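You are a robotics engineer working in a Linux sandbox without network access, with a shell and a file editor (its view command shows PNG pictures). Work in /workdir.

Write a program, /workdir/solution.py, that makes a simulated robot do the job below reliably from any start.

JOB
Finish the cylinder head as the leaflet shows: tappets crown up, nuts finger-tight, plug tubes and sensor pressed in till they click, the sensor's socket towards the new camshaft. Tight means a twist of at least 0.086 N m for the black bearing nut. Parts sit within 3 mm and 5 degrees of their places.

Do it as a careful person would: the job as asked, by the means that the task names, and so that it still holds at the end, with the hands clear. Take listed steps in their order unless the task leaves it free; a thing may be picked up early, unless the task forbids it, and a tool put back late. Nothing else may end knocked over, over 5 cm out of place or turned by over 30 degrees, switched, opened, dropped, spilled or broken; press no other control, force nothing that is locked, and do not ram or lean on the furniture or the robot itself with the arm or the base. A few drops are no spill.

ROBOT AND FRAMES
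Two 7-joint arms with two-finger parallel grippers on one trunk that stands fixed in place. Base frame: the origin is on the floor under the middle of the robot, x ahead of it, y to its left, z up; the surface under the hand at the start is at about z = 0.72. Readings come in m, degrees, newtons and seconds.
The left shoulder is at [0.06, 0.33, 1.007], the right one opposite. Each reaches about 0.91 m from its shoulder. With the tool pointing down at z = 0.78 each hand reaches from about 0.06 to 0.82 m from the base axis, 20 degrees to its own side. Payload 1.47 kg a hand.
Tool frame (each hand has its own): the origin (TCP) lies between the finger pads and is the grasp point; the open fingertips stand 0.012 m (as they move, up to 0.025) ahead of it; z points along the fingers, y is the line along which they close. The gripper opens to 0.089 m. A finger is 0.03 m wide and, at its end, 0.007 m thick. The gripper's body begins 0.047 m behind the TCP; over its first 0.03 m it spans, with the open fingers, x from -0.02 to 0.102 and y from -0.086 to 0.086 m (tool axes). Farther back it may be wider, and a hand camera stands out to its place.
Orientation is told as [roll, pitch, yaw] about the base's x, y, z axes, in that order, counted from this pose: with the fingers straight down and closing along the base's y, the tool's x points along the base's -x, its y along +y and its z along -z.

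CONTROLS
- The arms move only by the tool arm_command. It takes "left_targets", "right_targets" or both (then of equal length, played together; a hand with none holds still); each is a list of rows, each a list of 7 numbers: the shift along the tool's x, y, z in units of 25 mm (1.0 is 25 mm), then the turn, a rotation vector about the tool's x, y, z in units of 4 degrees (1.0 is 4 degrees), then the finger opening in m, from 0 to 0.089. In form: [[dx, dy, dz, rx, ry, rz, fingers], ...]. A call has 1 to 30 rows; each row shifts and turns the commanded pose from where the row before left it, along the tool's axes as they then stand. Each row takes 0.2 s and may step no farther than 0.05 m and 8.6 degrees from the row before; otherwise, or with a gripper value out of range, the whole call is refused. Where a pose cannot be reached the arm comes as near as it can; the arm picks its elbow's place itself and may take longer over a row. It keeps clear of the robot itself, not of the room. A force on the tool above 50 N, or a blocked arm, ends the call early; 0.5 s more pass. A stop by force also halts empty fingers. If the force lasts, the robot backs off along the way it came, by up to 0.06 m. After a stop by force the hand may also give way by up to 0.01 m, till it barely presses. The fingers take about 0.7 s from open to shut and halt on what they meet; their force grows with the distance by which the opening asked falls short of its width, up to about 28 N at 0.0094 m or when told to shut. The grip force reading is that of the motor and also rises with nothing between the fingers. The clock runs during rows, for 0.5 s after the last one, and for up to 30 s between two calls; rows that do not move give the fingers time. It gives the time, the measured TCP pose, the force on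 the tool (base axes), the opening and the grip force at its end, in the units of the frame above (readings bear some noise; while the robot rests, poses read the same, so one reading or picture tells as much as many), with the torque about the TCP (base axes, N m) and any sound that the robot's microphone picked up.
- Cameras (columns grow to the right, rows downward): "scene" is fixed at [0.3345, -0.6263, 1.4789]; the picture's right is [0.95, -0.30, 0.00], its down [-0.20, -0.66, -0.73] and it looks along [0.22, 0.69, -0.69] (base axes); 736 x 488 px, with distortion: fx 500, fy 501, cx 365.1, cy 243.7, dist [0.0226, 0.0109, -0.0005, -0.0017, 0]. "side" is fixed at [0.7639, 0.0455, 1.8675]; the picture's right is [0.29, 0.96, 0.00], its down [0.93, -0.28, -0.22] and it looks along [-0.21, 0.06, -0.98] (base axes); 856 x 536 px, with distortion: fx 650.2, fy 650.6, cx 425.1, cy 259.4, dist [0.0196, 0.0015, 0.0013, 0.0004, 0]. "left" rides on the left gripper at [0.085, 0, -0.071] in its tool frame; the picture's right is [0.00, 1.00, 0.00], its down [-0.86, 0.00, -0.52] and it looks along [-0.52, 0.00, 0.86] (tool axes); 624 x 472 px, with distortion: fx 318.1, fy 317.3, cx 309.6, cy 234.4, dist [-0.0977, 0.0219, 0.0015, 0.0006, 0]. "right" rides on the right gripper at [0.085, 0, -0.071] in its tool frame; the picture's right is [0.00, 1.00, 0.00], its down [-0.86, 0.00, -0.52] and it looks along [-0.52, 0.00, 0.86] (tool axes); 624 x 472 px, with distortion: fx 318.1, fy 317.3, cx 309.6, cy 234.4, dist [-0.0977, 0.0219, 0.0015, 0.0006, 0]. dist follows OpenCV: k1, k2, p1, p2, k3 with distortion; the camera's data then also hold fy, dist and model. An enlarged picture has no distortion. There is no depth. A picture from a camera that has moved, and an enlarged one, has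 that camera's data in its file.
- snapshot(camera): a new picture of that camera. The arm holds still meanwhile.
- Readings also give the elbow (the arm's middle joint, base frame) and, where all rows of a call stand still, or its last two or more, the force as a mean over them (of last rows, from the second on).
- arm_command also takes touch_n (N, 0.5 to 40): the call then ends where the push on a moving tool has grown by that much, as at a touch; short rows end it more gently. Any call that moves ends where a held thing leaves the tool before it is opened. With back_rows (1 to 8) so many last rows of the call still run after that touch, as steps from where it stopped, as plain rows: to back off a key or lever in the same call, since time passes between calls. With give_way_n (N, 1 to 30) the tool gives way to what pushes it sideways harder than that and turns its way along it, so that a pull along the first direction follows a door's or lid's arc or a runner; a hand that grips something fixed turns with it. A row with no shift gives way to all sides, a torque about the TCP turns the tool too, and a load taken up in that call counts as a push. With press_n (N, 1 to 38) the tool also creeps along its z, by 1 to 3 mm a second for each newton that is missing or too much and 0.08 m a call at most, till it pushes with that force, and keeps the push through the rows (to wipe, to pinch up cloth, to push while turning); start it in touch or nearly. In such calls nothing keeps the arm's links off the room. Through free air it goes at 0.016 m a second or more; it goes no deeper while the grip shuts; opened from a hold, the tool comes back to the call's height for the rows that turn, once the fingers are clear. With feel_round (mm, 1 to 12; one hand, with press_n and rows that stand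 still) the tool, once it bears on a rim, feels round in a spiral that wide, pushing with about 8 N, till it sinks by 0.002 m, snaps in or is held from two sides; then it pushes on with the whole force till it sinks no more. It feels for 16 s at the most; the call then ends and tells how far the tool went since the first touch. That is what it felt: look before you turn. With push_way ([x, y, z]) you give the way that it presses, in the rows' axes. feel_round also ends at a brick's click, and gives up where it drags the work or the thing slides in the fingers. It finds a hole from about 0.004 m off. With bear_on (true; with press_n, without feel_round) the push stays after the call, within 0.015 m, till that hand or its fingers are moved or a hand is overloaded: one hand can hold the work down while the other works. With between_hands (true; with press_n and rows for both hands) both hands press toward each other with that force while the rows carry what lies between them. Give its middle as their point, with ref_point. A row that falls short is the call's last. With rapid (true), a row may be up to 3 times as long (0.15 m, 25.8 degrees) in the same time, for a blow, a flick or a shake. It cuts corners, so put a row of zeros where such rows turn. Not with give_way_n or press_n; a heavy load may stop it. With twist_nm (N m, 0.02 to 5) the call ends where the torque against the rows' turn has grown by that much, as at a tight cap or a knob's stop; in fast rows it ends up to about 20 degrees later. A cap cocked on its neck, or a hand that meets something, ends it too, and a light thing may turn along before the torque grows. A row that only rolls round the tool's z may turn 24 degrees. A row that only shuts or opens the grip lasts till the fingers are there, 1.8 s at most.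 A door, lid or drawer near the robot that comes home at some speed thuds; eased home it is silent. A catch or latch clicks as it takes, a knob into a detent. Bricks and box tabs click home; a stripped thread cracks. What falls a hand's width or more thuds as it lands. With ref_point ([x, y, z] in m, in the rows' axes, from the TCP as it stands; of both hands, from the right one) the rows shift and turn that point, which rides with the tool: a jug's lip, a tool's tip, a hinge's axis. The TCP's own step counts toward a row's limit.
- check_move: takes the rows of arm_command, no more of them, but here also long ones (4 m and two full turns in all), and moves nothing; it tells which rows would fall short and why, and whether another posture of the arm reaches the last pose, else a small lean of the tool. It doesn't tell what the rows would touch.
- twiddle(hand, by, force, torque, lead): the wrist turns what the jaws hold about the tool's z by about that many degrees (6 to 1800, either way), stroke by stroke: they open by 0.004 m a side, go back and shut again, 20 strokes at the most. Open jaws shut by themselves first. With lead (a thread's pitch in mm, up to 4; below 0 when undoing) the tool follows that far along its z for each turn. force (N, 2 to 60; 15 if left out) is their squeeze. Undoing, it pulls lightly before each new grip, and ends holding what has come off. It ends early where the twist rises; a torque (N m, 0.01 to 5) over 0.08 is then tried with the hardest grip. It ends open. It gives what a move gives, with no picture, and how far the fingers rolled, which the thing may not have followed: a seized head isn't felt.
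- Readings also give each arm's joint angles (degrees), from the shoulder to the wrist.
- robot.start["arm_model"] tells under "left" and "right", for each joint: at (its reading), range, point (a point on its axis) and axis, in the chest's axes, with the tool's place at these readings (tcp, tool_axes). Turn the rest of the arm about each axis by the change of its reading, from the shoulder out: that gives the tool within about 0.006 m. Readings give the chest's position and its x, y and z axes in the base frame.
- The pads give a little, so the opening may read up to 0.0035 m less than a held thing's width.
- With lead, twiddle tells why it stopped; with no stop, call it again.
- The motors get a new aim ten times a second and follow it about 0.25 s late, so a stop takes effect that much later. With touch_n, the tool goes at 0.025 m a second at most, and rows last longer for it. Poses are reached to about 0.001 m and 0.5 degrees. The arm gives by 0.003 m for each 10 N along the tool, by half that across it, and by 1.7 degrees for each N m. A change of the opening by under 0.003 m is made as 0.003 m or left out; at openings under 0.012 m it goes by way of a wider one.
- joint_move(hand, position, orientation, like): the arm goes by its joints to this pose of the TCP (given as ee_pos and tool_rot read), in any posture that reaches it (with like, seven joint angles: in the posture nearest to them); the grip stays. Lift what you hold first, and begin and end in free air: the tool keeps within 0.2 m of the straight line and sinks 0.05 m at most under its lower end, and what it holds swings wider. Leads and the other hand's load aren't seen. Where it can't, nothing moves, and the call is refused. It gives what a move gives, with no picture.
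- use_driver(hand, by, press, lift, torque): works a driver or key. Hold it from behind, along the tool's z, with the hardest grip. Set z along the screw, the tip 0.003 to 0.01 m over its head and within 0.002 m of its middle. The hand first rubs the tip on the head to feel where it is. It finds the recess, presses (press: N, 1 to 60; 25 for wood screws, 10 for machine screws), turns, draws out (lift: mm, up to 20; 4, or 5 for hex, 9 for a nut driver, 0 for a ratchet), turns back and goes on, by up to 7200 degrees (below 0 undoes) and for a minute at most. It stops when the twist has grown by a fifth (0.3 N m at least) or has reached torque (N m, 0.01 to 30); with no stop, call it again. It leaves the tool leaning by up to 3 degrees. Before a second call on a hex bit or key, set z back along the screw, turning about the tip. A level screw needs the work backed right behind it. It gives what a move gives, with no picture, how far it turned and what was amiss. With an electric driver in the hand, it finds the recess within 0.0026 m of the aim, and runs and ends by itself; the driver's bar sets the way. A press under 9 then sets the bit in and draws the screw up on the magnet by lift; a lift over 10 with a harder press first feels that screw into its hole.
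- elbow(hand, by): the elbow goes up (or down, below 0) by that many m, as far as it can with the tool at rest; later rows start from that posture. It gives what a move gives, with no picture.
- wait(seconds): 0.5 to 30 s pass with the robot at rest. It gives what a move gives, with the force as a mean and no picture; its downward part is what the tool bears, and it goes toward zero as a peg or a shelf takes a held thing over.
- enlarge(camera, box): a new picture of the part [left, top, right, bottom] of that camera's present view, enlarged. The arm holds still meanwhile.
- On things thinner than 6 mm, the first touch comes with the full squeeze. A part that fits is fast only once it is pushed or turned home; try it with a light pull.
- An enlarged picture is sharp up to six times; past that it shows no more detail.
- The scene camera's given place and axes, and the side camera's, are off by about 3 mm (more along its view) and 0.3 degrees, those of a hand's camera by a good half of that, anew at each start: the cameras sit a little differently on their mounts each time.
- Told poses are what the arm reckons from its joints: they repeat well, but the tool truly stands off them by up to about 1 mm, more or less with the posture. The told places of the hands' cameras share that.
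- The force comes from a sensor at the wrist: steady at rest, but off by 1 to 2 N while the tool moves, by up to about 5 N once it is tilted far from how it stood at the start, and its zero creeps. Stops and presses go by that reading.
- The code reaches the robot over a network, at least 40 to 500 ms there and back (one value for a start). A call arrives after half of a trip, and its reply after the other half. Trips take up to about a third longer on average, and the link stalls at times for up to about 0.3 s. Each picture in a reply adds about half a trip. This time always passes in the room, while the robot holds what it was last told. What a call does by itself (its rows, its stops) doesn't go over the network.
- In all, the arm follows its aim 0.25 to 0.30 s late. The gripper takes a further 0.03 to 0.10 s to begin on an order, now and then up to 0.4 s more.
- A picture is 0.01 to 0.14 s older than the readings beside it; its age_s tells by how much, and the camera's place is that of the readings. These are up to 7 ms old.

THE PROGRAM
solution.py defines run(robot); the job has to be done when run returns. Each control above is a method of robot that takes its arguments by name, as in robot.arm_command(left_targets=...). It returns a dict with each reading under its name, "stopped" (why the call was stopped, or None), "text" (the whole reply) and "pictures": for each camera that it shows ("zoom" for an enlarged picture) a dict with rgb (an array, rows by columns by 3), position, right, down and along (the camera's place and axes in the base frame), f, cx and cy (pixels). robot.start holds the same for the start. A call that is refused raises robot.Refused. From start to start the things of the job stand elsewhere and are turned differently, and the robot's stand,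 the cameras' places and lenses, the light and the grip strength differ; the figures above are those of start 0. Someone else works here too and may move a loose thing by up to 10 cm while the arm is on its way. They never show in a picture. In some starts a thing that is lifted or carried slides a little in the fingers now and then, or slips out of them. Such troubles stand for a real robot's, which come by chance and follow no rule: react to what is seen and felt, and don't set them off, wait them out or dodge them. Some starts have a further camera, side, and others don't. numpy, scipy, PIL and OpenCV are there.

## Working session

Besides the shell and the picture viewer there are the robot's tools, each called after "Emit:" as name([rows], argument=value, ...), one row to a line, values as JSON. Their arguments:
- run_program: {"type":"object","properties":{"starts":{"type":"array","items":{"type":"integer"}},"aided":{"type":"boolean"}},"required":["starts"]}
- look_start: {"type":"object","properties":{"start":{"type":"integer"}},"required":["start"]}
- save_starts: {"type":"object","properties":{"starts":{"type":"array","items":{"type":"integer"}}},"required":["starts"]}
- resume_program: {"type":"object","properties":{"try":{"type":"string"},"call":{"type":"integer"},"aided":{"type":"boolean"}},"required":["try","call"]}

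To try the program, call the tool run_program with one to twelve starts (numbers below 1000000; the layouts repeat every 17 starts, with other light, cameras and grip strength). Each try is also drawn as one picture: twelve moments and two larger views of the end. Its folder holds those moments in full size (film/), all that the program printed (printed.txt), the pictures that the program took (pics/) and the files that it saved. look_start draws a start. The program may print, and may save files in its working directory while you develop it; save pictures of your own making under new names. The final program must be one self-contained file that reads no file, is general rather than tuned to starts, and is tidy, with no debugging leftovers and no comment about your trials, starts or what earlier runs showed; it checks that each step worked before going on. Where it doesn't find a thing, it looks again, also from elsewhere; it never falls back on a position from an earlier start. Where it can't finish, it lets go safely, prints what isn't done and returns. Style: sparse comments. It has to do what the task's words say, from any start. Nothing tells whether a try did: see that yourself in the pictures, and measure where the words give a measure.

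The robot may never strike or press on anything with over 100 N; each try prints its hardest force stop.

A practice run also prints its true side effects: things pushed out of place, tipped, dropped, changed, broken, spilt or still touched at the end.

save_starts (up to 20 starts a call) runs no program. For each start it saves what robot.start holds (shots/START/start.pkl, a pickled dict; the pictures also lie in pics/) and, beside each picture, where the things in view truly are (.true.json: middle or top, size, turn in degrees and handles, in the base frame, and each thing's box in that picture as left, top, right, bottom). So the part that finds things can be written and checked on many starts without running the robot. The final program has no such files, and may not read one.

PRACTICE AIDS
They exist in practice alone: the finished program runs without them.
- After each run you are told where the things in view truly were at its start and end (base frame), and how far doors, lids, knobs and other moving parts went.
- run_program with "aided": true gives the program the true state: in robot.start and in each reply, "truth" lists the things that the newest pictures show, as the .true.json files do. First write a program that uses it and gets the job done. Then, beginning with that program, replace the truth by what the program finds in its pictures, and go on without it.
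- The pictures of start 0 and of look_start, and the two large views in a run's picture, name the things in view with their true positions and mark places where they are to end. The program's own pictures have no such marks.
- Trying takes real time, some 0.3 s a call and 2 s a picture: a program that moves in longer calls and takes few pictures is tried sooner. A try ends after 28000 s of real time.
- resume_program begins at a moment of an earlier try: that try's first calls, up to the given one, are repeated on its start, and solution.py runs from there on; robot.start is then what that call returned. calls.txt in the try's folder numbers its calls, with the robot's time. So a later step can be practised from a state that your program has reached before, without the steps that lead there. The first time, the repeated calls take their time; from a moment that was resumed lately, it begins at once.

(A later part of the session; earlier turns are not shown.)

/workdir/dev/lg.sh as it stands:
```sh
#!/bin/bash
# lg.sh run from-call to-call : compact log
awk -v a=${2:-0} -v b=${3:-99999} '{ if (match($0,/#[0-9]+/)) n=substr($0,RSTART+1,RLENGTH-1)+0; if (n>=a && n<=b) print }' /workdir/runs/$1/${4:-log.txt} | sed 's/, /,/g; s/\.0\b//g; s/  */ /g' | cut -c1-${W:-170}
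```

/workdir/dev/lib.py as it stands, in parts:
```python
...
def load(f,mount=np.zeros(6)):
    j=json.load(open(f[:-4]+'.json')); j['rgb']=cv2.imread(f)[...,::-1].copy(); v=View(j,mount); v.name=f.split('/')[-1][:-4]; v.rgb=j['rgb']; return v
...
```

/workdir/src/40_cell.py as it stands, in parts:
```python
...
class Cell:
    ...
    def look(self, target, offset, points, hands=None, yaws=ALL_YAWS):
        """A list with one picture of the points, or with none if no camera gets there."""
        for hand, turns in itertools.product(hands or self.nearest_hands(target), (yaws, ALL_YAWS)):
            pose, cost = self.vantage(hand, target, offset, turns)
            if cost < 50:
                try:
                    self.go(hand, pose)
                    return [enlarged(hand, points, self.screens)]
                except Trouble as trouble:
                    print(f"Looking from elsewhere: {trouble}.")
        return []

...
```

```bash
cd /workdir; for r in 34 47; do W=150 dev/lg.sh 026_start$r | grep -v "pick q\|seen \[\]\|left \[\|right \[" | sed 's/examine/ex/; s/Looking from elsewhere: //; s/bearing //; s/ moved\[[^]]*\]//' | cut -c1-135; done
```

```text
 #61 ex camshaft True [426.9,161.5,750] moved [0.1,0.5,0] z [0,0,1] {1: 0.59,-0.5: 0.49,-1: 0.49,0.5: 0.51,0: 0.5} 3
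 #61 seen {'camshaft': 1,'sensor': 1,'block': 1,'plug tube': 3,'tappet': 6,'cap': 3,'nut': 6}
#61 TOSS tappet [499,540.8,732] T107
 #76 arm_c l 1 p[499.2,539.6,870.5] r[2.1,29.6,121] F[0,0.1,0.4] M[0.01,0.01,0] w88.4 thud 
 #88 ex tappet True [535,462.5,731.6] moved [0.2,0.4,-0.4] z [-0,-0.01,-1] {-1: 0.7,1: 0.67,0: 0.18} 3
 #88 seen [('tappet',[535,462.5,731.6],-1)]
#88 TOSS tappet [535,462.5,731.6] T136
 #104 arm_c l 1 p[536.2,461.9,870.5] r[13.7,-31,-93.7] F[0.1,0.2,0.2] M[0,0.01,0] w88.9 thud 
 #133 ex plug tube True [806.6,495.3,733.2] moved [-2.7,-0.7,0] z [0.35,-0.94,0.02] {0: 0.58,1: 0.11} 3
 #140 ex tappet False [547.9,172.3,800.7] moved [2.5,1.4,-1.3] z [-0,0.12,-0.99] {-1: 0.32,1: 0.3,0: 0.27} 3
 #146 ex tappet False [547.7,92.8,802] moved [2.3,-32.9,-0] z [-0,-0,-1] {-1: 0.27,1: 0.26,0: 0.24} 3
 #152 ex tappet False [547.7,206.7,800.8] moved [2,3,-1.2] z [0.01,-0.06,-1] {-1: 0.32,1: 0.29,0: 0.25} 3
 gone [('plug tube',[697.6,467,733.2])]
 #152 seen [('g tube',[806.6,495.3,733.2],0)]
#152 TOSS tappet [393.5,459.8,732] T223
 #166 arm_c l 1 p[393.6,459.3,870.4] r[-23.6,-8.3,113.7] F[0.3,0.3,-0.3] M[-0.04,0.01,-0.01] w88.9 thud 
 #176 ex tappet True [455.7,482.3,732] moved [0.1,0,0] z [0,-0,-1] {1: 0.74,0: 0.3,-1: 0.75} 3
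 #176 seen [('tappet',[455.7,482.3,732],-1)]
 #203 ex tappet False [548,202.8,804.9] moved [2.4,31.8,2.9] z [0.01,-0.09,-1] {-1: 0.28,1: 0.27,0: 0.26} 3
 #209 ex tappet False [547.7,92.5,802] moved [1.9,-33.7,-0] z [0,0,1] {-1: 0.26,1: 0.27,0: 0.23} 3
 #215 ex tappet False [546.9,124.2,801] moved [1,31.5,-1] z [-0.07,0.13,-0.99] {1: 0.38,0: 0.28,-1: 0.39} 3
#215 TOSS nut [474.2,-186.5,725.6] T297
 #227 arm_c l 1 p[472.9,-185,869.4] r[-14.2,2.3,63.2] F[0,0.2,-0.1] M[-0.03,-0.02,-0.01] w88.9 thud 
 #240 ex nut True [492.7,-200.7,725.8] moved [-0.1,-0.2,0.2] z [-0,0.01,1] {1: 0.76,0: 0.25,0.5: 0.24,-1: 0.39} 3
 #240 seen [('nut',[492.7,-200.7,725.8],1)]
#240 TOSS nut [481.1,25.5,725.6] T321
!!! the nut is not where it was
 #256 ex nut True [480.6,27.2,725.6] moved [-0.1,0.1,-0] z [0,0,1] {-1: 0.34,1: 0.7,0: 0.35} 3
 #256 seen [('nut',[480.6,27.2,725.6],1)]
#256 TOSS nut [577.6,-104.2,725.6] T340
 #266 arm_c l 1 p[576.5,-103.9,868.5] r[5,-8.3,87.1] F[0.1,-0.3,0.2] M[0.04,-0.01,0] w88.9 thud 
!!! #267 no clear way for the left arm.
!!! #267 no clear way for the left arm.
!!! #267 no clear way for the left arm.
!!! #267 no clear way for the left arm.
!!! #267 no clear way for the left arm.
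!!! #267 no clear way for the left arm.
!!! #267 no clear way for the left arm.
!!! #267 no clear way for the left arm.
REFUSED joint_move it found no way there; nothing moved
 #268 arm_c l 30 p[474.2,-27.7,747.6] r[9,-5.9,80.6] F[-1.2,-1.5,1.5] M[0.01,-0.08,-0.06] w88.9 the force on the tool passed its limit 
!!! #268 the left arm was stopped on its way (stopped in row 8 (left hand): the force on the tool passed its limit at 68 N (th
 #294 ex tappet False [548,174.5,803.8] moved [2.5,3.5,1.8] z [-0.02,-0.97,-0.22] {-1: 0.28,1: 0.28,0: 0.29} 3
 #300 ex tappet False [547.8,125.4,804] moved [2.2,-0.3,2] z [-0.09,-1,0] {-1: 0.26,1: 0.23,0: 0.26} 3
 #306 ex tappet False [547.2,124.3,801] moved [1.3,31.6,-1] z [-0.06,0.13,-0.99] {1: 0.37,0: 0.22,0.5: 0.09,-1: 0.39} 3
 #313 ex nut True [587.7,191.8,784.6] moved [2.6,3.2,-10.9] z [0.05,0.24,-0.97] {-1: 0.5,1: 0.26,0: 0.16,-0.5: 0.16,0.5: 0.19} 3
 #319 ex nut True [585.9,108.7,784.9] moved [0.8,0.5,-10.6] z [-0.02,0.16,-0.99] {-1: 0.57,1: 0.26,0: 0.18,0.5: 0.23} 3
 #325 ex nut True [639.3,107.2,786.4] moved [-2.7,-1.1,-9.2] z [-0.01,-0.14,-0.99] {-1: 0.46,1: 0.24,0: 0.16,0.5: 0.26} 3
#325 TOSS nut [725,-77.8,725.6] T453
 #344 arm_c r 1 p[723.2,-77.3,868.6] r[1.4,-0.4,154] F[0.5,-0.2,-0.3] M[0.03,0.07,0] w88.9 thud 
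 #354 ex nut True [725,-80.1,726.1] moved [-0.1,-0.1,0.5] z [-0.01,0.01,1] {-1: 0.34,1: 0.68,0: 0.22,0.5: 0.24} 3
 #354 seen [('nut',[725,-80.1,726.1],1)]
 #366 ex tappet False [614.7,67.9,799.7] moved [-2.5,2.7,-4.3] z [-0.02,0.07,1] {0: 0.16,1: 0.18,-1: 0.16} 3
 #375 ex tappet False [686.2,68.6,790.9] moved [-13.1,17.6,-13.1] z [-0.88,0.29,0.37] {0: 0.28,1: 0.13,0.5: 0.33,-1: 0.26} 3
 #381 ex tappet False [690.8,26.2,804] moved [-6.8,10.3,-0] z [-1,0,0] {0: 0.32,1: 0.13,-1: 0.13} 3
 #388 ex nut False [583.3,-27.9,718.8] moved [-0.2,1.8,-8.3] z [0,-1,-0.03] {0: 0.33} 3
 #394 ex nut False [653.8,-27.9,717.6] moved [0.5,1.7,-9.6] z [-0.01,-1,-0.03] {0: 0.35} 3
 #401 ex nut False [618.9,-28.1,718.9] moved [-0.7,1.5,-8.2] z [-0,-1,-0.03] {0: 0.34} 3
 #427 ex tappet False [546.7,171.7,800.5] moved [1.3,0.8,-1.5] z [-0.08,0.02,-1] {1: 0.36,0: 0.23,-1: 0.37} 3
 #433 ex tappet False [546.9,125.5,800.6] moved [1.5,-0.2,-1.4] z [-0.09,-0.02,-1] {1: 0.34,0: 0.29,-1: 0.35} 3
 #439 ex tappet False [548,206.9,800.9] moved [2.3,3,-1.1] z [0.02,-0.07,-1] {-1: 0.31,1: 0.26,0: 0.26} 3
 #445 ex nut True [586.8,189.7,786.5] moved [1.8,1.1,-9.1] z [-0.21,-0.05,-0.98] {-1: 0.49,1: 0.24,0: 0.18,-0.5: 0.13,0.5: 0.19} 3
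 #452 ex nut True [586.2,109.7,784.5] moved [1.2,1.6,-11] z [-0.14,0.2,-0.97] {-1: 0.51,1: 0.32,0: 0.15,0.5: 0.26} 3
 #458 ex nut False [640.6,108.4,785.1] moved [-1.3,0.1,-10.5] z [0.16,0.06,-0.99] {-1: 0.41,1: 0.26,0: 0.19,0.5: 0.2} 3
#458 TOSS cap [538.8,-276.4,730.1] T638
 #473 arm_c r 1 p[538.2,-275.5,865.4] r[-18.3,-2.8,-116.8] F[0.7,-0.6,-0.4] M[0.13,0.14,0.01] w88.9 thud 
 #482 ex cap False [588.3,-351,731] moved [0.2,0.4,0.9] z [-0,0,-1] {-1: 0.32,1: 0.26,0: 0.21} 3
 #488 ex nut False [583.9,-346.7,729.7] moved [12.3,-8.6,2.6] z [-0.69,0.73,-0] {0: 0.3,1: 0.19,0.5: 0.18,-1: 0.25,-0.5: 0.17} 3
 #496 ex tappet False [590.8,-346.9,732] moved [-4.4,16.9,-2] z [0,-0,-1] {0: 0.16,1: 0.14,-1: 0.16} 3
 #502 ex cap False [588.3,-351.2,730.7] moved [-0.2,0.2,0.7] z [-0,-0.01,-1] {-1: 0.32,1: 0.26,0: 0.23} 3
 #509 ex cap False [588.2,-351.1,730] moved [-11.6,12,-0] z [0,0,-1] {1: 0.25,0: 0.22,-1: 0.33} 3
 #515 ex cap False [588.3,-350.9,730.7] moved [10.7,-11.4,0.6] z [0.01,0.02,-1] {1: 0.2,0: 0.17,-1: 0.3} 3
 #521 ex nut False [592.9,-356.2,733.6] moved [-3.2,3.6,6.4] z [-0.69,0.73,0.01] {0: 0.3,1: 0.19,-1: 0.24,-0.5: 0.24} 3
 #527 ex nut False [601.4,-371.6,731.9] moved [-0.3,0.4,4.7] z [0.73,0.68,-0.08] {0: 0.25,1: 0.19,-1: 0.19,-0.5: 0.19} 3
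 #533 ex nut False [571.7,-335.5,724.5] moved [-1.8,7.4,-2.6] z [-0.54,-0.52,-0.66] {0: 0.24,1: 0.18,-1: 0.19,-0.5: 0.29} 3
 #559 ex tappet False [547.7,172.6,800.9] moved [2.2,1.5,-1.1] z [0.02,0.21,-0.98] {-1: 0.31,1: 0.27,0: 0.28} 3
 #565 ex tappet False [547.8,90.6,798] moved [2.3,-35,-4] z [0.01,-0.14,-0.99] {1: 0.37,0: 0.23,-1: 0.37} 3
 #574 ex tappet False [547.4,252.7,804] moved [2.4,4.3,2] z [-0.1,1,0] {-1: 0.25,1: 0.24,0: 0.22} 3
 #584 ex cap False [588.4,-351.2,731.1] moved [-0.4,1,1.1] z [-0,-0,-1] {-1: 0.33,1: 0.25,0: 0.2} 3
 #593 ex cap False [684.9,444.2,730.1] moved [12.5,-35.9,2.1] z [0,0,1] {0: 0.09,0.5: 0.09,1: 0.12,-1: 0.11} 3
 #601 ex cap False [588.3,-351.1,730] moved [-11.6,12.8,-0] z [0,0,-1] {1: 0.27,0: 0.17,-1: 0.34} 3
 #611 ex nut False [585.2,189.1,785.1] moved [0.2,0.5,-10.5] z [-0.16,-0.05,-0.99] {-1: 0.4,1: 0.26,0: 0.17,0.5: 0.24} 3
 #617 ex nut True [585.8,109.2,784.8] moved [0.7,1.1,-10.8] z [-0.03,0.22,-0.97] {-1: 0.52,1: 0.25,0: 0.16,0.5: 0.26} 3
 #623 ex nut True [638.4,107.2,787.1] moved [-3.7,-0.7,-8.5] z [0.16,-0.11,-0.98] {-1: 0.45,1: 0.29,0.5: 0.17,0: 0.2,-0.5: 0.18} 3
#623 TOSS cap [635.9,-236.1,730.1] T932
 #641 arm_c r 1 p[634.8,-235.1,864.9] r[12.4,8.8,166.4] F[0.6,-0.4,0.6] M[0.07,0.08,-0.01] w88.9 thud 
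 #650 ex tappet False [639.8,-221.1,734] moved [-0.2,-0.2,-0] z [0.89,0.45,0] {0: 0.17,1: 0.15,-1: 0.16} 3
 #658 ex cap True [636.5,-222.4,730.1] moved [0.1,0.1,-0] z [0,0,1] {1: 0.44,0: 0.3,-1: 0.36} 3
 #658 seen [('ng cap',[636.5,-222.4,730.1],1)]
 #666 ex cap False [588.4,-351.2,730] moved [-0.5,0.6,0] z [0,0,-1] {-1: 0.3,1: 0.24,0: 0.18} 3
 #672 ex nut True [572.2,-99.3,726.3] moved [-0.5,0.7,0.7] z [0.02,0.01,1] {1: 0.65,0: 0.28,-1: 0.39} 3
 #672 seen [('nut',[572.2,-99.3,726.3],1)]
 #698 ex tappet False [547.6,92.7,802] moved [1.8,-33.7,-0] z [0,-0,-1] {-1: 0.27,1: 0.25,0: 0.22} 3
 #704 ex tappet False [547.5,172.2,801] moved [2,0.9,-1] z [-0.02,-0.08,1] {-1: 0.3,1: 0.3,0: 0.26} 3
 #710 ex tappet False [547.9,39.5,805.3] moved [2.8,-9.2,3.3] z [-0.01,0.97,-0.24] {-1: 0.24,1: 0.22,0: 0.28} 3
 #719 ex cap False [588.2,-351.1,730.9] moved [0.1,0.8,0.8] z [0,0,-1] {-1: 0.32,1: 0.26,0: 0.21} 3
 #726 ex cap False [588.4,-351.1,730.7] moved [-10.9,12.6,0.7] z [0.01,0,-1] {1: 0.27,0: 0.19,-1: 0.36} 3
 #735 ex cap False [686.2,446.8,730] moved [11,-25.5,2] z [0,0,-1] {0: 0.08,1: 0.09,-1: 0.09} 3
#735 TOSS cap [391.2,-237.9,730.1] T1101
 #749 arm_c l 1 p[390.8,-238.1,865.9] r[7.8,-29.5,-177.7] F[0.3,0.5,-0.1] M[-0.07,0.01,0.03] w88.9 thud,thud,thud 
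 #750 arm_c l 5 p[390.8,-238,865.9] r[7.8,-29.5,-177.7] F[0.4,0.6,0] M[-0.09,0.01,0.04] w88.9 thud 
 #784 ex tappet False [547.9,124.9,800.7] moved [2.4,-0.8,-1.3] z [0.03,-0.09,-1] {-1: 0.32,1: 0.28,0: 0.27} 3
 #791 ex tappet False [547,206.2,801.1] moved [1.6,35.1,-0.9] z [0.06,-0.14,0.99] {1: 0.41,0: 0.23,-1: 0.38} 3
 #797 ex tappet False [523.6,72.5,812.6] moved [-21.4,24.2,10.6] z [1,0.03,-0.06] {-1: 0.26,1: 0.24,0: 0.3} 3
 #806 ex cap False [588.2,-351.3,730.8] moved [-0.3,0.5,0.8] z [-0,-0.01,-1] {-1: 0.32,1: 0.25,0: 0.2} 3
 #813 ex cap False [588.4,-351.1,730.7] moved [-11.2,12.3,0.7] z [0.01,0.01,-1] {1: 0.25,0: 0.21,-1: 0.34} 3
 #819 ex cap False [588.6,-351.2,730.7] moved [11.3,-11.7,0.7] z [0.01,0,-1] {1: 0.21,0: 0.19,-1: 0.33} 3
#819 TOSS sensor [663.6,-63.2,731] T1232
 #830 arm_c r 1 p[663.7,-68.4,867.4] r[-29.9,4.8,100.4] F[0.2,0.2,0.4] M[-0.03,0,0.01] w88.9 thud 
 #844 ex sensor True [546.8,-39.7,731.5] moved [-0.1,0.2,0.5] z [-0.74,-0.67,0.01] {0: 0.68,1: 0.17} 3
 #844 seen [('sensor',[546.8,-39.7,731.5],0)]
#844 TOSS sensor [546.8,-39.7,731.5] T1267
 #865 arm_c l 1 p[531.7,-52.8,875.3] r[-7.5,4.2,43.6] F[0.4,-0.2,-0.7] M[0.01,0.02,0.01] w88.9 thud 
 #879 ex sensor True [441.2,-116.6,735.1] moved [-0.2,-0,0.6] z [0,-0.02,-1] {-1: 0.75,0: 0.18,0.5: 0.14,1: 0.17} 3
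 #887 ex tappet False [547.7,38.1,806.5] moved [0.6,3,4.5] z [0.04,0.99,-0.13] {-1: 0.25,1: 0.23,0: 0.28} 3
 #893 ex tappet False [545.9,43,803.1] moved [23.4,-4.4,-0.9] z [0.03,-0.04,-1] {0: 0.26,1: 0.32,-1: 0.33} 3
 #899 ex cap False [516.2,31.9,800] moved [13.8,-12.4,2] z [0,0,-1] {0: 0.14,-0.5: 0.15,1: 0.16,0.5: 0.17,-1: 0.15} 3
 #905 ex cap False [520,29.8,795.8] moved [17.6,-0.9,-2.2] z [0.75,-0,0.66] {0: 0.13,-0.5: 0.19,1: 0.14,0.5: 0.2,-1: 0.15} 3
 #915 ex cap False [513.7,44.2,800.1] moved [11.3,-18.6,2.1] z [0,0,1] {0: 0.15,-0.5: 0.15,1: 0.16,0.5: 0.1,-1: 0.14} 3
 #915 seen [('sensor',[441.2,-116.6,735.1],-1)]
#915 TOSS plug tube [740.2,352,733.2] T1362
 #927 arm_c l 1 p[743.5,353.6,865.3] r[-21.8,3.6,-154.2] F[0,0.1,-0.8] M[0.04,-0.02,0.01] w88.4 thud 
 #938 ex cap False [721.1,295.4,730.8] moved [1.7,-4.7,2.8] z [0.06,-0.11,-0.99] {0: 0.2,1: 0.16,0.5: 0.13,-0.5: 0.23,-1: 0.24} 3
 #948 ex cap False [719.5,289.5,723.9] moved [-1.6,4.4,-6.2] z [1,-0.01,0.05] {-1: 0.23,1: 0.18,0: 0.24} 3
 #957 ex tappet True [677.4,459.5,734] moved [0.4,0.1,-0] z [-0.97,-0.24,0] {0: 0.58,1: 0.24,-1: 0.23} 3
 #968 ex cap False [718.8,297.4,724.8] moved [-1,3.1,-3.2] z [1,-0.02,-0.02] {0: 0.21,1: 0.15,0.5: 0.16,-1: 0.18} 3
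 #968 seen [('tappet',[677.4,459.5,734],0)]
 #994 ex plug tube True [715.3,292.9,733.1] moved [-8.9,-0.5,-0.1] z [0.01,1,0.01] {0: 0.6} 3
 #1003 ex cap False [588.3,-351.2,730.9] moved [0.1,0.6,0.9] z [-0,0,-1] {-1: 0.32,1: 0.26,0: 0.21} 3
 #1010 ex cap False [588.5,-351.2,730.8] moved [-10.8,12.2,0.7] z [-0,0,-1] {1: 0.28,0: 0.15,-1: 0.37} 3
 #1016 ex cap False [588.5,-350.9,730.9] moved [11.4,-11.4,0.9] z [0,-0,-1] {1: 0.23,0: 0.16,-1: 0.33} 3
#1016 TOSS nut [492.7,-200.7,725.8] T1526
 #1038 arm_c l 1 p[557.2,263.2,909.1] r[-29.2,-17.8,115.9] F[-0.5,0.1,-1.2] M[0.09,-0.17,-0.03] w88.9 thud 
 #1047 ex nut False [587.2,278.7,786.4] moved [1.1,0.5,-9.2] z [0.13,0.14,-0.98] {-1: 0.4,1: 0.24,0: 0.13,0.5: 0.16} 3
 #1057 ex nut False [608.5,230.2,797.1] moved [0,-2.6,1.6] z [0.94,0.29,-0.19] {-1: 0.17,1: 0.18,0: 0.15} 3
 #1066 ex nut False [586.8,278.4,786.4] moved [0.9,-0.4,-9.1] z [-0.15,-0.02,-0.99] {-1: 0.38,1: 0.24,0: 0.21,-0.5: 0.16} 3
 #1072 ex nut True [638.8,278.5,786.7] moved [2.1,-0.2,-8.9] z [0.17,-0.11,-0.98] {-1: 0.48,1: 0.28,0: 0.2,0.5: 0.22} 3
 #1078 ex nut False [587,189.4,786.6] moved [1,-2.5,-9] z [-0.1,-0.13,-0.99] {-1: 0.41,1: 0.24,0: 0.17,0.5: 0.22} 3
 #1106 ex plug tube True [715.4,293,733.2] moved [-13,1,0] z [0,1,0.02] {0: 0.6,-1: 0.2} 3
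 #1115 ex cap False [588.3,-351.2,730.9] moved [-0.5,0.9,0.9] z [0,0,-1] {-1: 0.31,1: 0.26,0: 0.21} 3
 #1122 ex cap False [588.6,-351.2,731.1] moved [-11.3,12.5,1.1] z [0.01,-0,-1] {1: 0.28,0: 0.19,-1: 0.37} 3
 #1128 ex cap False [588.4,-351,730.8] moved [11,-11.4,0.8] z [0.01,0.01,-1] {1: 0.26,0: 0.19,-1: 0.34} 3
 #1137 ex nut True [638.4,107.1,786.8] moved [-3.8,-1,-8.8] z [0.03,-0.16,-0.99] {-1: 0.47,1: 0.3,0: 0.16,0.5: 0.24} 3
 #1143 ex nut True [587.2,107.6,786.4] moved [2.1,-0.7,-9.2] z [0.2,-0.02,-0.98] {-1: 0.59,1: 0.23,0: 0.13,0.5: 0.21} 3
 #1149 ex nut True [639.1,278.7,786.6] moved [-3.4,3.1,-9] z [0.15,0,-0.99] {-1: 0.46,1: 0.22,0: 0.15,0.5: 0.25} 3
#1149 TOSS tappet [455.7,482.3,732] T1745
 #1175 ex tappet True [567,14.6,802.3] moved [17.2,-30.3,0.3] z [-0,-0.01,-1] {-1: 0.74,1: 0.72,0: 0.24} 3
 #1181 ex nut True [586.7,107.5,786.4] moved [0.4,1.5,-9.1] z [-0.22,-0.05,-0.97] {-1: 0.5,1: 0.26,0: 0.18,0.5: 0.2} 3
 #1188 ex nut False [501.3,32.3,793.8] moved [-0,0.1,-1.7] z [0.79,0.01,0.61] {-1: 0.15,-0.5: 0.21,1: 0.16,0.5: 0.21,0: 0.19} 3
 #1194 ex nut False [514.3,97.5,800.5] moved [-3.1,-3,3.4] z [1,0,-0.04] {0: 0.24,0.5: 0.1} 3
 #1194 seen [('tappet',[567,14.6,802.3],-1)]
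#1194 TOSS cap [636.5,-222.4,730.1] T1813
!!! no clear way for the right arm
 #1209 arm_c r 1 p[269.9,-560.7,1130] r[-0.1,-0.1,179.9] F[0.5,-0.6,-0.9] M[0.1,0.07,0.01] w88.9 thud,thud 
 #1241 ex plug tube True [715.3,292.7,732.9] moved [-13.1,0.9,-0.2] z [0.01,1,0.01] {0: 0.68} 3
 #1250 ex cap False [588.3,-351.1,730.8] moved [-0.3,0.9,0.8] z [0,0,-1] {-1: 0.3,1: 0.25,0: 0.21} 3
 #1257 ex cap False [588.3,-351.1,730.7] moved [-11.4,12.5,0.7] z [-0,0.01,-1] {1: 0.27,0: 0.22,-1: 0.35} 3
 #1263 ex cap False [588,-351.1,730] moved [10.5,-11.3,-0] z [0,0,-1] {1: 0.22,0: 0.19,-1: 0.32} 3
 #1272 ex nut True [586.8,189.5,786] moved [1.8,0.9,-9.6] z [-0.14,-0.03,-0.99] {-1: 0.44,1: 0.22,0: 0.19,0.5: 0.24} 3
 #1279 ex nut True [587.3,107.7,786.6] moved [2.3,-0.4,-9] z [0.18,-0.07,-0.98] {-1: 0.53,1: 0.29,0: 0.15,0.5: 0.18} 3
 #1285 ex nut False [638.9,107.5,786.9] moved [-3.1,-0.6,-8.7] z [0.11,-0.15,-0.98] {-1: 0.44,1: 0.22,0: 0.18,-0.5: 0.19} 3
#1285 TOSS camshaft [426.9,161.5,750] T1994
 #1310 ex camshaft True [425.1,163.3,750.2] moved [-0,-1.4,9.3] z [0.99,0,0.14] {-0.5: 0.54,0: 0.6,1: 0.52,-1: 0.51,0.5: 0.57} 3
 #1318 ex nut True [588,189.4,787.3] moved [5,0.7,-8.3] z [0.22,0.13,-0.97] {-1: 0.46,1: 0.26,0: 0.18} 3
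 #1324 ex nut False [498.3,230.5,792.6] moved [3.2,-2,-4.5] z [-1,-0,-0.05] {0: 0.29,1: 0.19,0.5: 0.13,-1: 0.2} 3
 #1330 ex nut True [585.4,108.6,784.9] moved [2.4,-0.1,-10.7] z [-0.11,0.13,-0.99] {-1: 0.45,1: 0.26,0: 0.13,0.5: 0.24} 3
 #1330 seen [('mshaft',[425.1,163.3,750.2],0.1)]
END 1330 T2091
 #61 ex camshaft True [327.2,180.7,749.5] moved [-0.8,-0.4,-0.5] z [-0,0.02,1] {1: 0.64,-0.5: 0.55,0: 0.55,-1: 0.54,0.5: 0.53} 3
 #61 seen {'camshaft': 1,'sensor': 1,'block': 1,'plug tube': 3,'tappet': 6,'cap': 3,'nut': 6}
#61 TOSS tappet [396.9,448.6,732] T106
 #73 arm_c l 1 p[396.8,450.9,870] r[-8.7,9.5,106.4] F[0.1,-0.2,0.1] M[0.03,0.01,0.01] w88.3 thud 
 #85 ex tappet True [443.6,388.8,732.8] moved [-0.5,0.4,0.8] z [0,0,-1] {-1: 0.75,1: 0.73,0: 0.16} 3
 #85 seen [('tappet',[443.6,388.8,732.8],-1)]
#85 TOSS tappet [440.9,226.8,732] T134
!!! the fingers did not close well on the tappet
 #109 ex tappet False [448.1,106.2,806.9] moved [0.8,-5.1,4.9] z [0,-0.99,-0.14] {-1: 0.24,1: 0.22,0: 0.29} 3
 #118 ex tappet True [536.8,241.5,733.1] moved [0.3,0.1,1.1] z [0.01,-0.01,-1] {1: 0.58,0: 0.14,-1: 0.61} 3
 #118 seen [('tappet',[536.8,241.5,733.1],-1)]
#118 TOSS tappet [536.8,241.5,733.1] T167
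 #134 arm_c l 4 p[536.7,242.7,863.7] r[0.2,0.8,141.7] F[-0.3,0,0.2] M[-0.01,-0.04,0.01] w0 the held thing left the tool
!!! a tappet slipped out of the fingers
 #142 ex tappet True [565.2,199.2,733.4] moved [-0.1,0.2,1.4] z [-0,-0.01,-1] {-1: 0.71,1: 0.69,0: 0.28} 3
 #142 seen [('tappet',[565.2,199.2,733.4],-1)]
#142 TOSS nut [391.8,-381.2,725.6] T187
 #154 arm_c r 1 p[391.7,-380.2,869.1] r[16.4,-2.7,130.2] F[-0.2,0.3,-0.8] M[-0.06,-0.01,0] w88.7 thud 
 #165 ex nut True [379.1,-399.6,725.6] moved [0,-0,-0] z [0,-0,-1] {-1: 0.69,1: 0.38,0: 0.26,0.5: 0.22} 3
 #165 seen [('nut',[379.1,-399.6,725.6],-1)]
#165 TOSS nut [369.9,-160.6,725.6] T212
 #182 arm_c l 1 p[370,-158.8,868.3] r[22.4,-13.4,27.7] F[-0.6,-0.5,0.8] M[0.01,-0.07,-0.02] w88.7 thud 
 #195 ex nut True [362,-145.2,727.9] moved [-0.2,0.1,0.7] z [-0.14,0.97,-0.18] {0: 0.66,1: 0.28,-1: 0.25} 3
 #195 seen [('nut',[362,-145.2,727.9],-0.2)]
#195 TOSS nut [437,-288.3,725.6] T242
 #210 arm_c r 1 p[436.1,-287.4,868.3] r[-19.4,-28.4,104.4] F[-0.7,-0.6,0.7] M[0,-0.03,-0.04] w88.7 thud 
 #221 ex nut True [469,-284.4,725.4] moved [0.3,-0.1,-0.2] z [0.05,-0.03,-1] {-1: 0.7,1: 0.39,0: 0.22,0.5: 0.23} 3
 #221 seen [('nut',[469,-284.4,725.4],-1)]
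#221 TOSS nut [426.6,-495.8,725.6] T266
 #234 arm_c r 1 p[425.8,-495.2,868.3] r[-24.2,16.9,108.6] F[0.3,0.2,-0.1] M[-0.06,0.04,-0.05] w88.7 thud 
 #243 ex nut True [423.2,-493.5,725.6] moved [-0.1,-0.1,-0] z [0,0,1] {1: 0.79,0: 0.2,0.5: 0.26,-1: 0.37} 3
 #243 seen [('nut',[423.2,-493.5,725.6],1)]
#243 TOSS cap [360.2,-317.9,730.1] T288
 #254 arm_c r 1 p[359.5,-318.2,870.3] r[24.5,25.1,-153.7] F[0.3,0.1,0.2] M[-0.03,0.07,-0.05] w88.3 thud 
 #264 ex cap False [367.2,-349.5,728.5] moved [-0,0.3,0.5] z [0.83,0.56,-0.03] {0: 0.42,1: 0.22,-1: 0.2} 3
 #275 ex cap False [367.1,-349.5,728.7] moved [-0.2,0.4,0.7] z [0.83,0.56,-0.04] {0: 0.39,1: 0.22,-1: 0.11} 3
 #282 ex cap False [367.1,-349.5,728.5] moved [7.2,-14.3,-1.6] z [0.83,0.56,-0.03] {-1: 0.21,1: 0.22,0: 0.41} 3
 #308 ex cap False [367.3,-349.2,728] moved [-0.5,0.7,-0] z [0.83,0.56,0] {0: 0.39,1: 0.21,-1: 0.18} 3
#308 TOSS cap [642.7,-155.7,730.1] T382
 #316 arm_c r 5 p[642.9,-154.6,791] r[-0.2,-0.1,170.8] F[-0.2,-0.4,0] M[0.03,-0.01,-0.02] w0 the held thing left the tool
!!! a cap slipped out of the fingers
 #326 ex cap True [644.1,-153,730.4] moved [0.1,0.4,0.3] z [-0.02,0,1] {1: 0.58,0: 0.32,-1: 0.4} 3
 #326 seen [('ng cap',[644.1,-153,730.4],1)]
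 #334 ex cap False [564.3,-159.5,795.1] moved [-7.7,-15.2,-4.9] z [0.29,0.04,0.95] {1: 0.37,0: 0.25,0.5: 0.22,-1: 0.32} 3
 #341 ex cap False [514.3,-159.9,800] moved [-23.9,-15.7,0] z [-0,0,-1] {-1: 0.17,1: 0.13,0: 0.14} 3
 #348 ex cap False [591.5,-106.2,803.8] moved [-2.8,15.9,3.7] z [0.02,-0,-1] {1: 0.22,0: 0.15,-0.5: 0.32,-1: 0.35} 3
 #374 ex cap False [367.1,-349.4,728.7] moved [-0.5,0.5,0.7] z [0.83,0.56,-0.03] {0: 0.41,1: 0.21,-1: 0.21} 3
#374 TOSS cap [617.1,-300.2,730.1] T494
 #384 arm_c r 1 p[617.1,-299.3,869.8] r[15.4,12.2,104.6] F[0,0.2,-1.2] M[-0.1,0.05,-0.03] w88.3 thud 
 #395 ex cap False [649.2,-316.1,728.5] moved [-0.2,0.6,0.5] z [0.8,-0.6,-0.03] {0: 0.43,1: 0.21,-1: 0.23} 3
 #421 ex cap False [367.1,-349.4,728.5] moved [-0.8,0.3,0.5] z [0.83,0.56,-0.03] {0: 0.42,1: 0.21,-1: 0.21} 3
 #427 ex cap False [649.2,-316,728.5] moved [0.1,0,0.5] z [0.8,-0.6,-0.03] {0: 0.4,1: 0.21,-1: 0.21} 3
#427 TOSS sensor [633.1,-368.8,731] T578
 #438 arm_c r 1 p[632.1,-374.6,867.8] r[-17.2,2.6,85.2] F[0.2,-0.4,-0.1] M[0.03,0.06,-0.02] w88.7 thud 
 #447 ex sensor True [567.2,-401.9,734.8] moved [0.3,0.4,0.4] z [-0,-0.01,-1] {-1: 0.71,0: 0.22,-0.5: 0.3,0.5: 0.14,1: 0.14} 3
 #453 ex cap False [649.2,-316.2,728] moved [0.1,-0,-0] z [0.8,-0.6,0] {0: 0.36,1: 0.2,-1: 0.2} 3
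 #453 seen [('sensor',[567.2,-401.9,734.8],-1)]
#453 TOSS sensor [567.2,-401.9,734.8] T611
 #464 arm_c r 1 p[568.7,-408.7,868.9] r[-14.3,19.7,96.9] F[0.3,0,-0.4] M[-0.04,0.04,-0.05] w88.7 thud 
 #474 ex sensor True [583.3,-429.2,734.6] moved [0.2,0.6,0.1] z [-0,-0.02,-1] {-1: 0.68,0: 0.24,-0.5: 0.32,1: 0.13} 3
 #474 seen [('sensor',[583.3,-429.2,734.6],-1)]
#474 TOSS plug tube [410.4,349.3,733.2] T635
 #488 arm_c l 1 p[410.6,353,869.4] r[-27.7,1.2,102.5] F[-0.3,0.2,0.4] M[-0.02,-0.01,0] w88.7 thud,thud 
 #498 ex plug tube True [349.3,352.9,734.1] moved [0.3,0,0.9] z [0.68,-0.74,0.02] {0: 0.62,-1: 0.17} 3
 #498 seen [('g tube',[349.3,352.9,734.1],0)]
#498 TOSS nut [379.1,-399.6,725.6] T656
 #528 ex nut True [538.9,126.8,787.7] moved [1.3,1.6,-7.9] z [0.14,-0.11,-0.98] {-1: 0.5,1: 0.25,0: 0.21,0.5: 0.24} 3
 #534 ex nut False [487.3,37.7,787.4] moved [-0.1,-1.6,-8.1] z [0.1,0.01,-0.99] {-1: 0.44,1: 0.26,0: 0.18,0.5: 0.27} 3
 #541 ex nut False [487,126.5,787] moved [-0.8,1.8,-8.5] z [-0.06,-0.11,-0.99] {-1: 0.43,1: 0.27,0: 0.17,0.5: 0.22} 3
 #549 ex nut True [488.2,38.9,786.3] moved [1.1,0.2,-9.2] z [0.09,0.14,-0.99] {-1: 0.44,1: 0.27,0: 0.19,0.5: 0.15} 3
 #559 ex nut False [539,37.4,787.7] moved [1.2,-1.3,-7.8] z [0.15,-0.06,-0.99] {-1: 0.43,1: 0.31,0: 0.18,-0.5: 0.23,0.5: 0.14} 3
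 #565 ex nut False [486.9,126.3,787.2] moved [-0.1,0.8,-8.3] z [-0.09,-0.1,-0.99] {-1: 0.4,1: 0.27,0: 0.16,0.5: 0.24} 3
 #590 ex cap False [367.2,-349.4,728.6] moved [-0.6,0.3,0.6] z [0.83,0.56,-0.03] {0: 0.41,1: 0.21,-1: 0.22} 3
 #596 ex cap False [649.3,-316.2,728] moved [0.2,-0.1,-0] z [0.8,-0.6,0] {0: 0.37,1: 0.2,-1: 0.2} 3
 #605 ex cap False [591.1,101.8,800] moved [-20.4,-21,2] z [0,0,-1] {0: 0.19,1: 0.2,-1: 0.27} 3
 #615 ex nut True [487.1,-43.5,786.5] moved [2.3,-0.4,-9] z [0.17,0.1,-0.98] {-1: 0.48,1: 0.29,0: 0.18,0.5: 0.25} 3
 #625 ex nut True [488,39.1,785.9] moved [2.9,1.9,-9.7] z [0.1,0.14,-0.99] {-1: 0.45,1: 0.33,0: 0.17,0.5: 0.13,-0.5: 0.25} 3
 #631 ex nut True [539.2,-43.9,787.9] moved [-3.2,-0.7,-7.7] z [0.1,0.03,-0.99] {-1: 0.47,1: 0.34,0: 0.19,-0.5: 0.26,0.5: 0.27} 3
#631 TOSS tappet [443.6,388.8,732.8] T888
 #657 ex tappet False [447.9,105.7,806.6] moved [-2.2,2.4,4.6] z [0.02,0.98,0.2] {-1: 0.26,1: 0.23,0: 0.3} 3
 #665 ex nut True [539,126.5,787.8] moved [2.9,0.5,-7.8] z [0.15,-0.11,-0.98] {-1: 0.53,1: 0.23,0: 0.16,0.5: 0.25} 3
 #671 ex nut False [486.8,126.6,787] moved [0.4,0.1,-8.5] z [-0.09,-0.1,-0.99] {-1: 0.39,1: 0.26,0: 0.19,0.5: 0.21} 3
 #682 ex tappet False [448.1,105.7,805.8] moved [-0.7,2.7,3.8] z [0.01,0.38,-0.92] {-1: 0.25,1: 0.23,0: 0.23} 3
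 #688 ex tappet False [448.4,56.2,800.8] moved [-0.9,-2.8,-1.2] z [0.02,-0.03,-1] {1: 0.32,0: 0.26,-1: 0.35} 3
 #694 ex tappet False [448,20.7,802.1] moved [-1.4,-5.2,0.1] z [0,-0.1,0.99] {-1: 0.28,1: 0.31,0: 0.21} 3
 #700 ex nut False [486.8,126.5,787.2] moved [0.5,0.3,-8.3] z [-0.07,-0.07,-1] {-1: 0.36,1: 0.28,0: 0.17,0.5: 0.23} 3
 #707 ex nut False [488,39.1,786.3] moved [1.6,-0.3,-9.2] z [0.08,0.14,-0.99] {-1: 0.43,1: 0.28,0: 0.19,0.5: 0.15,-0.5: 0.22} 3
 #714 ex nut True [538.8,126.8,787.5] moved [1.8,0.6,-8.1] z [0.08,-0.07,-0.99] {-1: 0.5,1: 0.31,0: 0.18,0.5: 0.26} 3
 #740 ex tappet False [447.7,55.2,799.1] moved [2.5,17,-2.9] z [-0.01,0.07,-1] {1: 0.35,0: 0.31,-1: 0.37} 3
 #746 ex tappet False [447.9,20,801.5] moved [2,0.5,-0.5] z [0,0.11,-0.99] {-1: 0.33,1: 0.3,0: 0.27} 3
 #752 ex tappet False [448.2,-28.3,802.6] moved [2.7,-2.9,0.6] z [0.01,-0.31,-0.95] {-1: 0.3,1: 0.28,0: 0.29} 3
 #761 ex cap False [367.3,-349.4,728.5] moved [-0.4,0.5,0.5] z [0.83,0.56,-0.04] {0: 0.4,1: 0.23,-1: 0.22} 3
 #767 ex cap False [649.2,-316.2,728] moved [0.1,0.1,-0] z [0.8,-0.6,0] {0: 0.42,1: 0.21,-1: 0.23} 3
 #776 ex cap False [591.1,100.8,800] moved [-20.1,-22.5,2] z [0,0,-1] {0: 0.21,-0.5: 0.09,1: 0.19,-1: 0.26} 3
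 #786 ex nut True [487.2,-43.5,786.3] moved [2.1,-0.5,-9.3] z [0.15,0.06,-0.99] {-1: 0.47,1: 0.26,0: 0.16,0.5: 0.26} 3
 #796 ex nut True [487.5,39.4,785.6] moved [2.2,2.1,-9.9] z [0.02,0.15,-0.99] {-1: 0.44,1: 0.28,0: 0.2,-0.5: 0.24} 3
 #804 ex nut True [538.8,37.5,787.6] moved [-3.5,0.8,-8] z [0.02,-0.13,-0.99] {-1: 0.47,1: 0.32,0: 0.21,0.5: 0.19} 3
#804 TOSS cap [644.1,-153,730.4] T1164
 #831 ex tappet False [447.5,101.7,800.9] moved [-7,-0.9,-1.1] z [-0.1,-0,-0.99] {1: 0.28,0: 0.27,-1: 0.3} 3
 #837 ex cap True [526.8,119.3,800.7] moved [-0.1,0.1,0.6] z [0,0,1] {1: 0.54,0: 0.34,-1: 0.4} 3
 #843 ex nut True [538.7,37.5,787.5] moved [-0.1,-2.4,-8.1] z [0.04,-0.18,-0.98] {-1: 0.47,1: 0.33,0: 0.17,0.5: 0.23,-0.5: 0.2} 3
 #849 ex nut False [487.2,37.6,787] moved [-1.2,-2.4,-8.6] z [-0.07,-0.07,-1] {-1: 0.42,1: 0.28,0: 0.21,-0.5: 0.22} 3
 #855 ex nut True [487.2,126.6,786.9] moved [-1.2,0.5,-8.6] z [0.11,0.14,-0.98] {-1: 0.48,1: 0.29,0: 0.23,0.5: 0.24} 3
 #855 seen [('ng cap',[526.8,119.3,800.7],1)]
 #864 ex tappet False [448.6,105.3,805.9] moved [-3.7,3.1,3.9] z [-0.02,0.98,0.21] {-1: 0.27,1: 0.26,0: 0.29} 3
 #870 ex tappet False [447.9,56,800.9] moved [-4.6,-2.1,-1.1] z [-0.05,-0.02,-1] {1: 0.31,0: 0.24,-1: 0.32} 3
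 #876 ex tappet False [448,54.6,799.1] moved [-4.6,29.7,-2.9] z [-0.06,0.12,-0.99] {1: 0.36,0: 0.23,-1: 0.36} 3
 #882 ex cap False [589,39.1,798] moved [-1.4,1.5,-0] z [1,0,0] {0: 0.27,-0.5: 0.25,1: 0.2,-1: 0.29} 3
 #888 ex cap False [589.3,114.5,798] moved [-1.2,0.1,-0] z [1,0,0] {0: 0.25,1: 0.21,0.5: 0.21,-1: 0.24} 3
 #895 ex nut True [538.7,37.6,787.6] moved [0.1,-1.3,-7.9] z [0.07,-0.18,-0.98] {-1: 0.51,1: 0.34,0: 0.21,0.5: 0.15} 3
 #901 ex nut True [487.4,38.8,786.1] moved [-0.4,-0.1,-9.4] z [-0.01,0.09,-1] {-1: 0.49,1: 0.3,0: 0.18,-0.5: 0.19,0.5: 0.18} 3
 #907 ex nut True [539.1,-44.1,787.4] moved [0.4,-2.7,-8.1] z [0.21,-0.09,-0.97] {-1: 0.51,1: 0.31,0: 0.18,0.5: 0.22} 3
 #932 ex tappet True [508.1,265.2,735.3] moved [-3,-4.1,1.3] z [0.69,-0.72,0.06] {0: 0.49,1: 0.29,-1: 0.3} 3
 #940 ex cap False [367.3,-349.5,728.7] moved [-0.6,0.4,0.7] z [0.83,0.56,-0.04] {0: 0.41,1: 0.21,-1: 0.24} 3
 #946 ex cap False [649.1,-316,728.5] moved [-0.1,0.6,0.5] z [0.8,-0.6,-0.03] {0: 0.43,1: 0.2,-1: 0.23} 3
 #955 ex cap False [591.1,100.7,800] moved [-19.9,-22.9,2] z [0,0,-1] {0: 0.22,-0.5: 0.09,1: 0.22,-1: 0.29} 3
 #965 ex nut True [487.1,-43.5,786.5] moved [2.4,-0.6,-9] z [0.17,0.11,-0.98] {-1: 0.47,1: 0.26,0: 0.18,0.5: 0.23} 3
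 #972 ex nut False [539.1,38.3,786.7] moved [-3.4,1.6,-8.8] z [0.18,-0.02,-0.98] {-1: 0.43,1: 0.31,0: 0.18,0.5: 0.17} 3
 #982 ex nut True [488,39.2,785.6] moved [3.1,1.9,-10] z [0.06,0.14,-0.99] {-1: 0.44,1: 0.32,0: 0.2} 3
 #982 seen [('tappet',[508.1,265.2,735.3],0.1)]
#982 TOSS camshaft [327.2,180.7,749.5] T1465
 #1016 ex camshaft True [319.5,178.9,749.1] moved [0.1,0.3,-0.9] z [-0.49,-0.02,0.87] {1: 0.61,-0.5: 0.51,0: 0.52,-1: 0.51,0.5: 0.58} 3
 #1025 ex nut False [487.2,126.4,787] moved [4.4,-1.5,-8.6] z [-0.03,0.05,-1] {-1: 0.42,1: 0.29,0: 0.18,0.5: 0.29} 3
 #1031 ex nut False [410.2,78.7,797.1] moved [15,-13.8,-0] z [0.98,0.11,-0.19] {0: 0.24,1: 0.17,0.5: 0.24,-1: 0.2,-0.5: 0.2} 3
 #1037 ex nut False [415.2,78.1,795.6] moved [10.3,-25.1,-1.6] z [0,0,1] {0: 0.22,0.5: 0.18,1: 0.21,-1: 0.22} 3
 gone [('plug tube',[349.3,352.9,734.1])]
 #1037 seen [('mshaft',[319.5,178.9,749.1],0.9)]
END 1037 T1580
```

```bash
cd /workdir
rm -f /tmp/m.png; python3 - <<'E'
import cv2,numpy as np,pickle
def g(r,n,i):
    v=pickle.load(open(f'runs/026_start{r}/exam{n:04d}.pkl','rb'))['views'][i]; im=v['image'].astype(np.float32)[...,::-1]
    h,w=im.shape[:2]; im=im[h//2-170:h//2+170,w//2-200:w//2+200]
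    return cv2.resize(np.clip(255*(im/255)**(1/1.5),0,255).astype(np.uint8),(270,230),interpolation=cv2.INTER_AREA)
L=[(34,88,0),(34,176,0),(34,1175,0),(47,85,0),(47,118,0),(47,142,0),(34,957,1),(34,957,2),(47,932,1),(47,932,2),(34,482,0),(34,482,1),(34,482,2),(47,264,1),(47,264,2)]
ims=[g(*a) for a in L]
cv2.imwrite('/tmp/m.png',np.vstack([np.hstack(ims[i:i+5]) for i in range(0,15,5)]))
E
```

```text
(no output)
```

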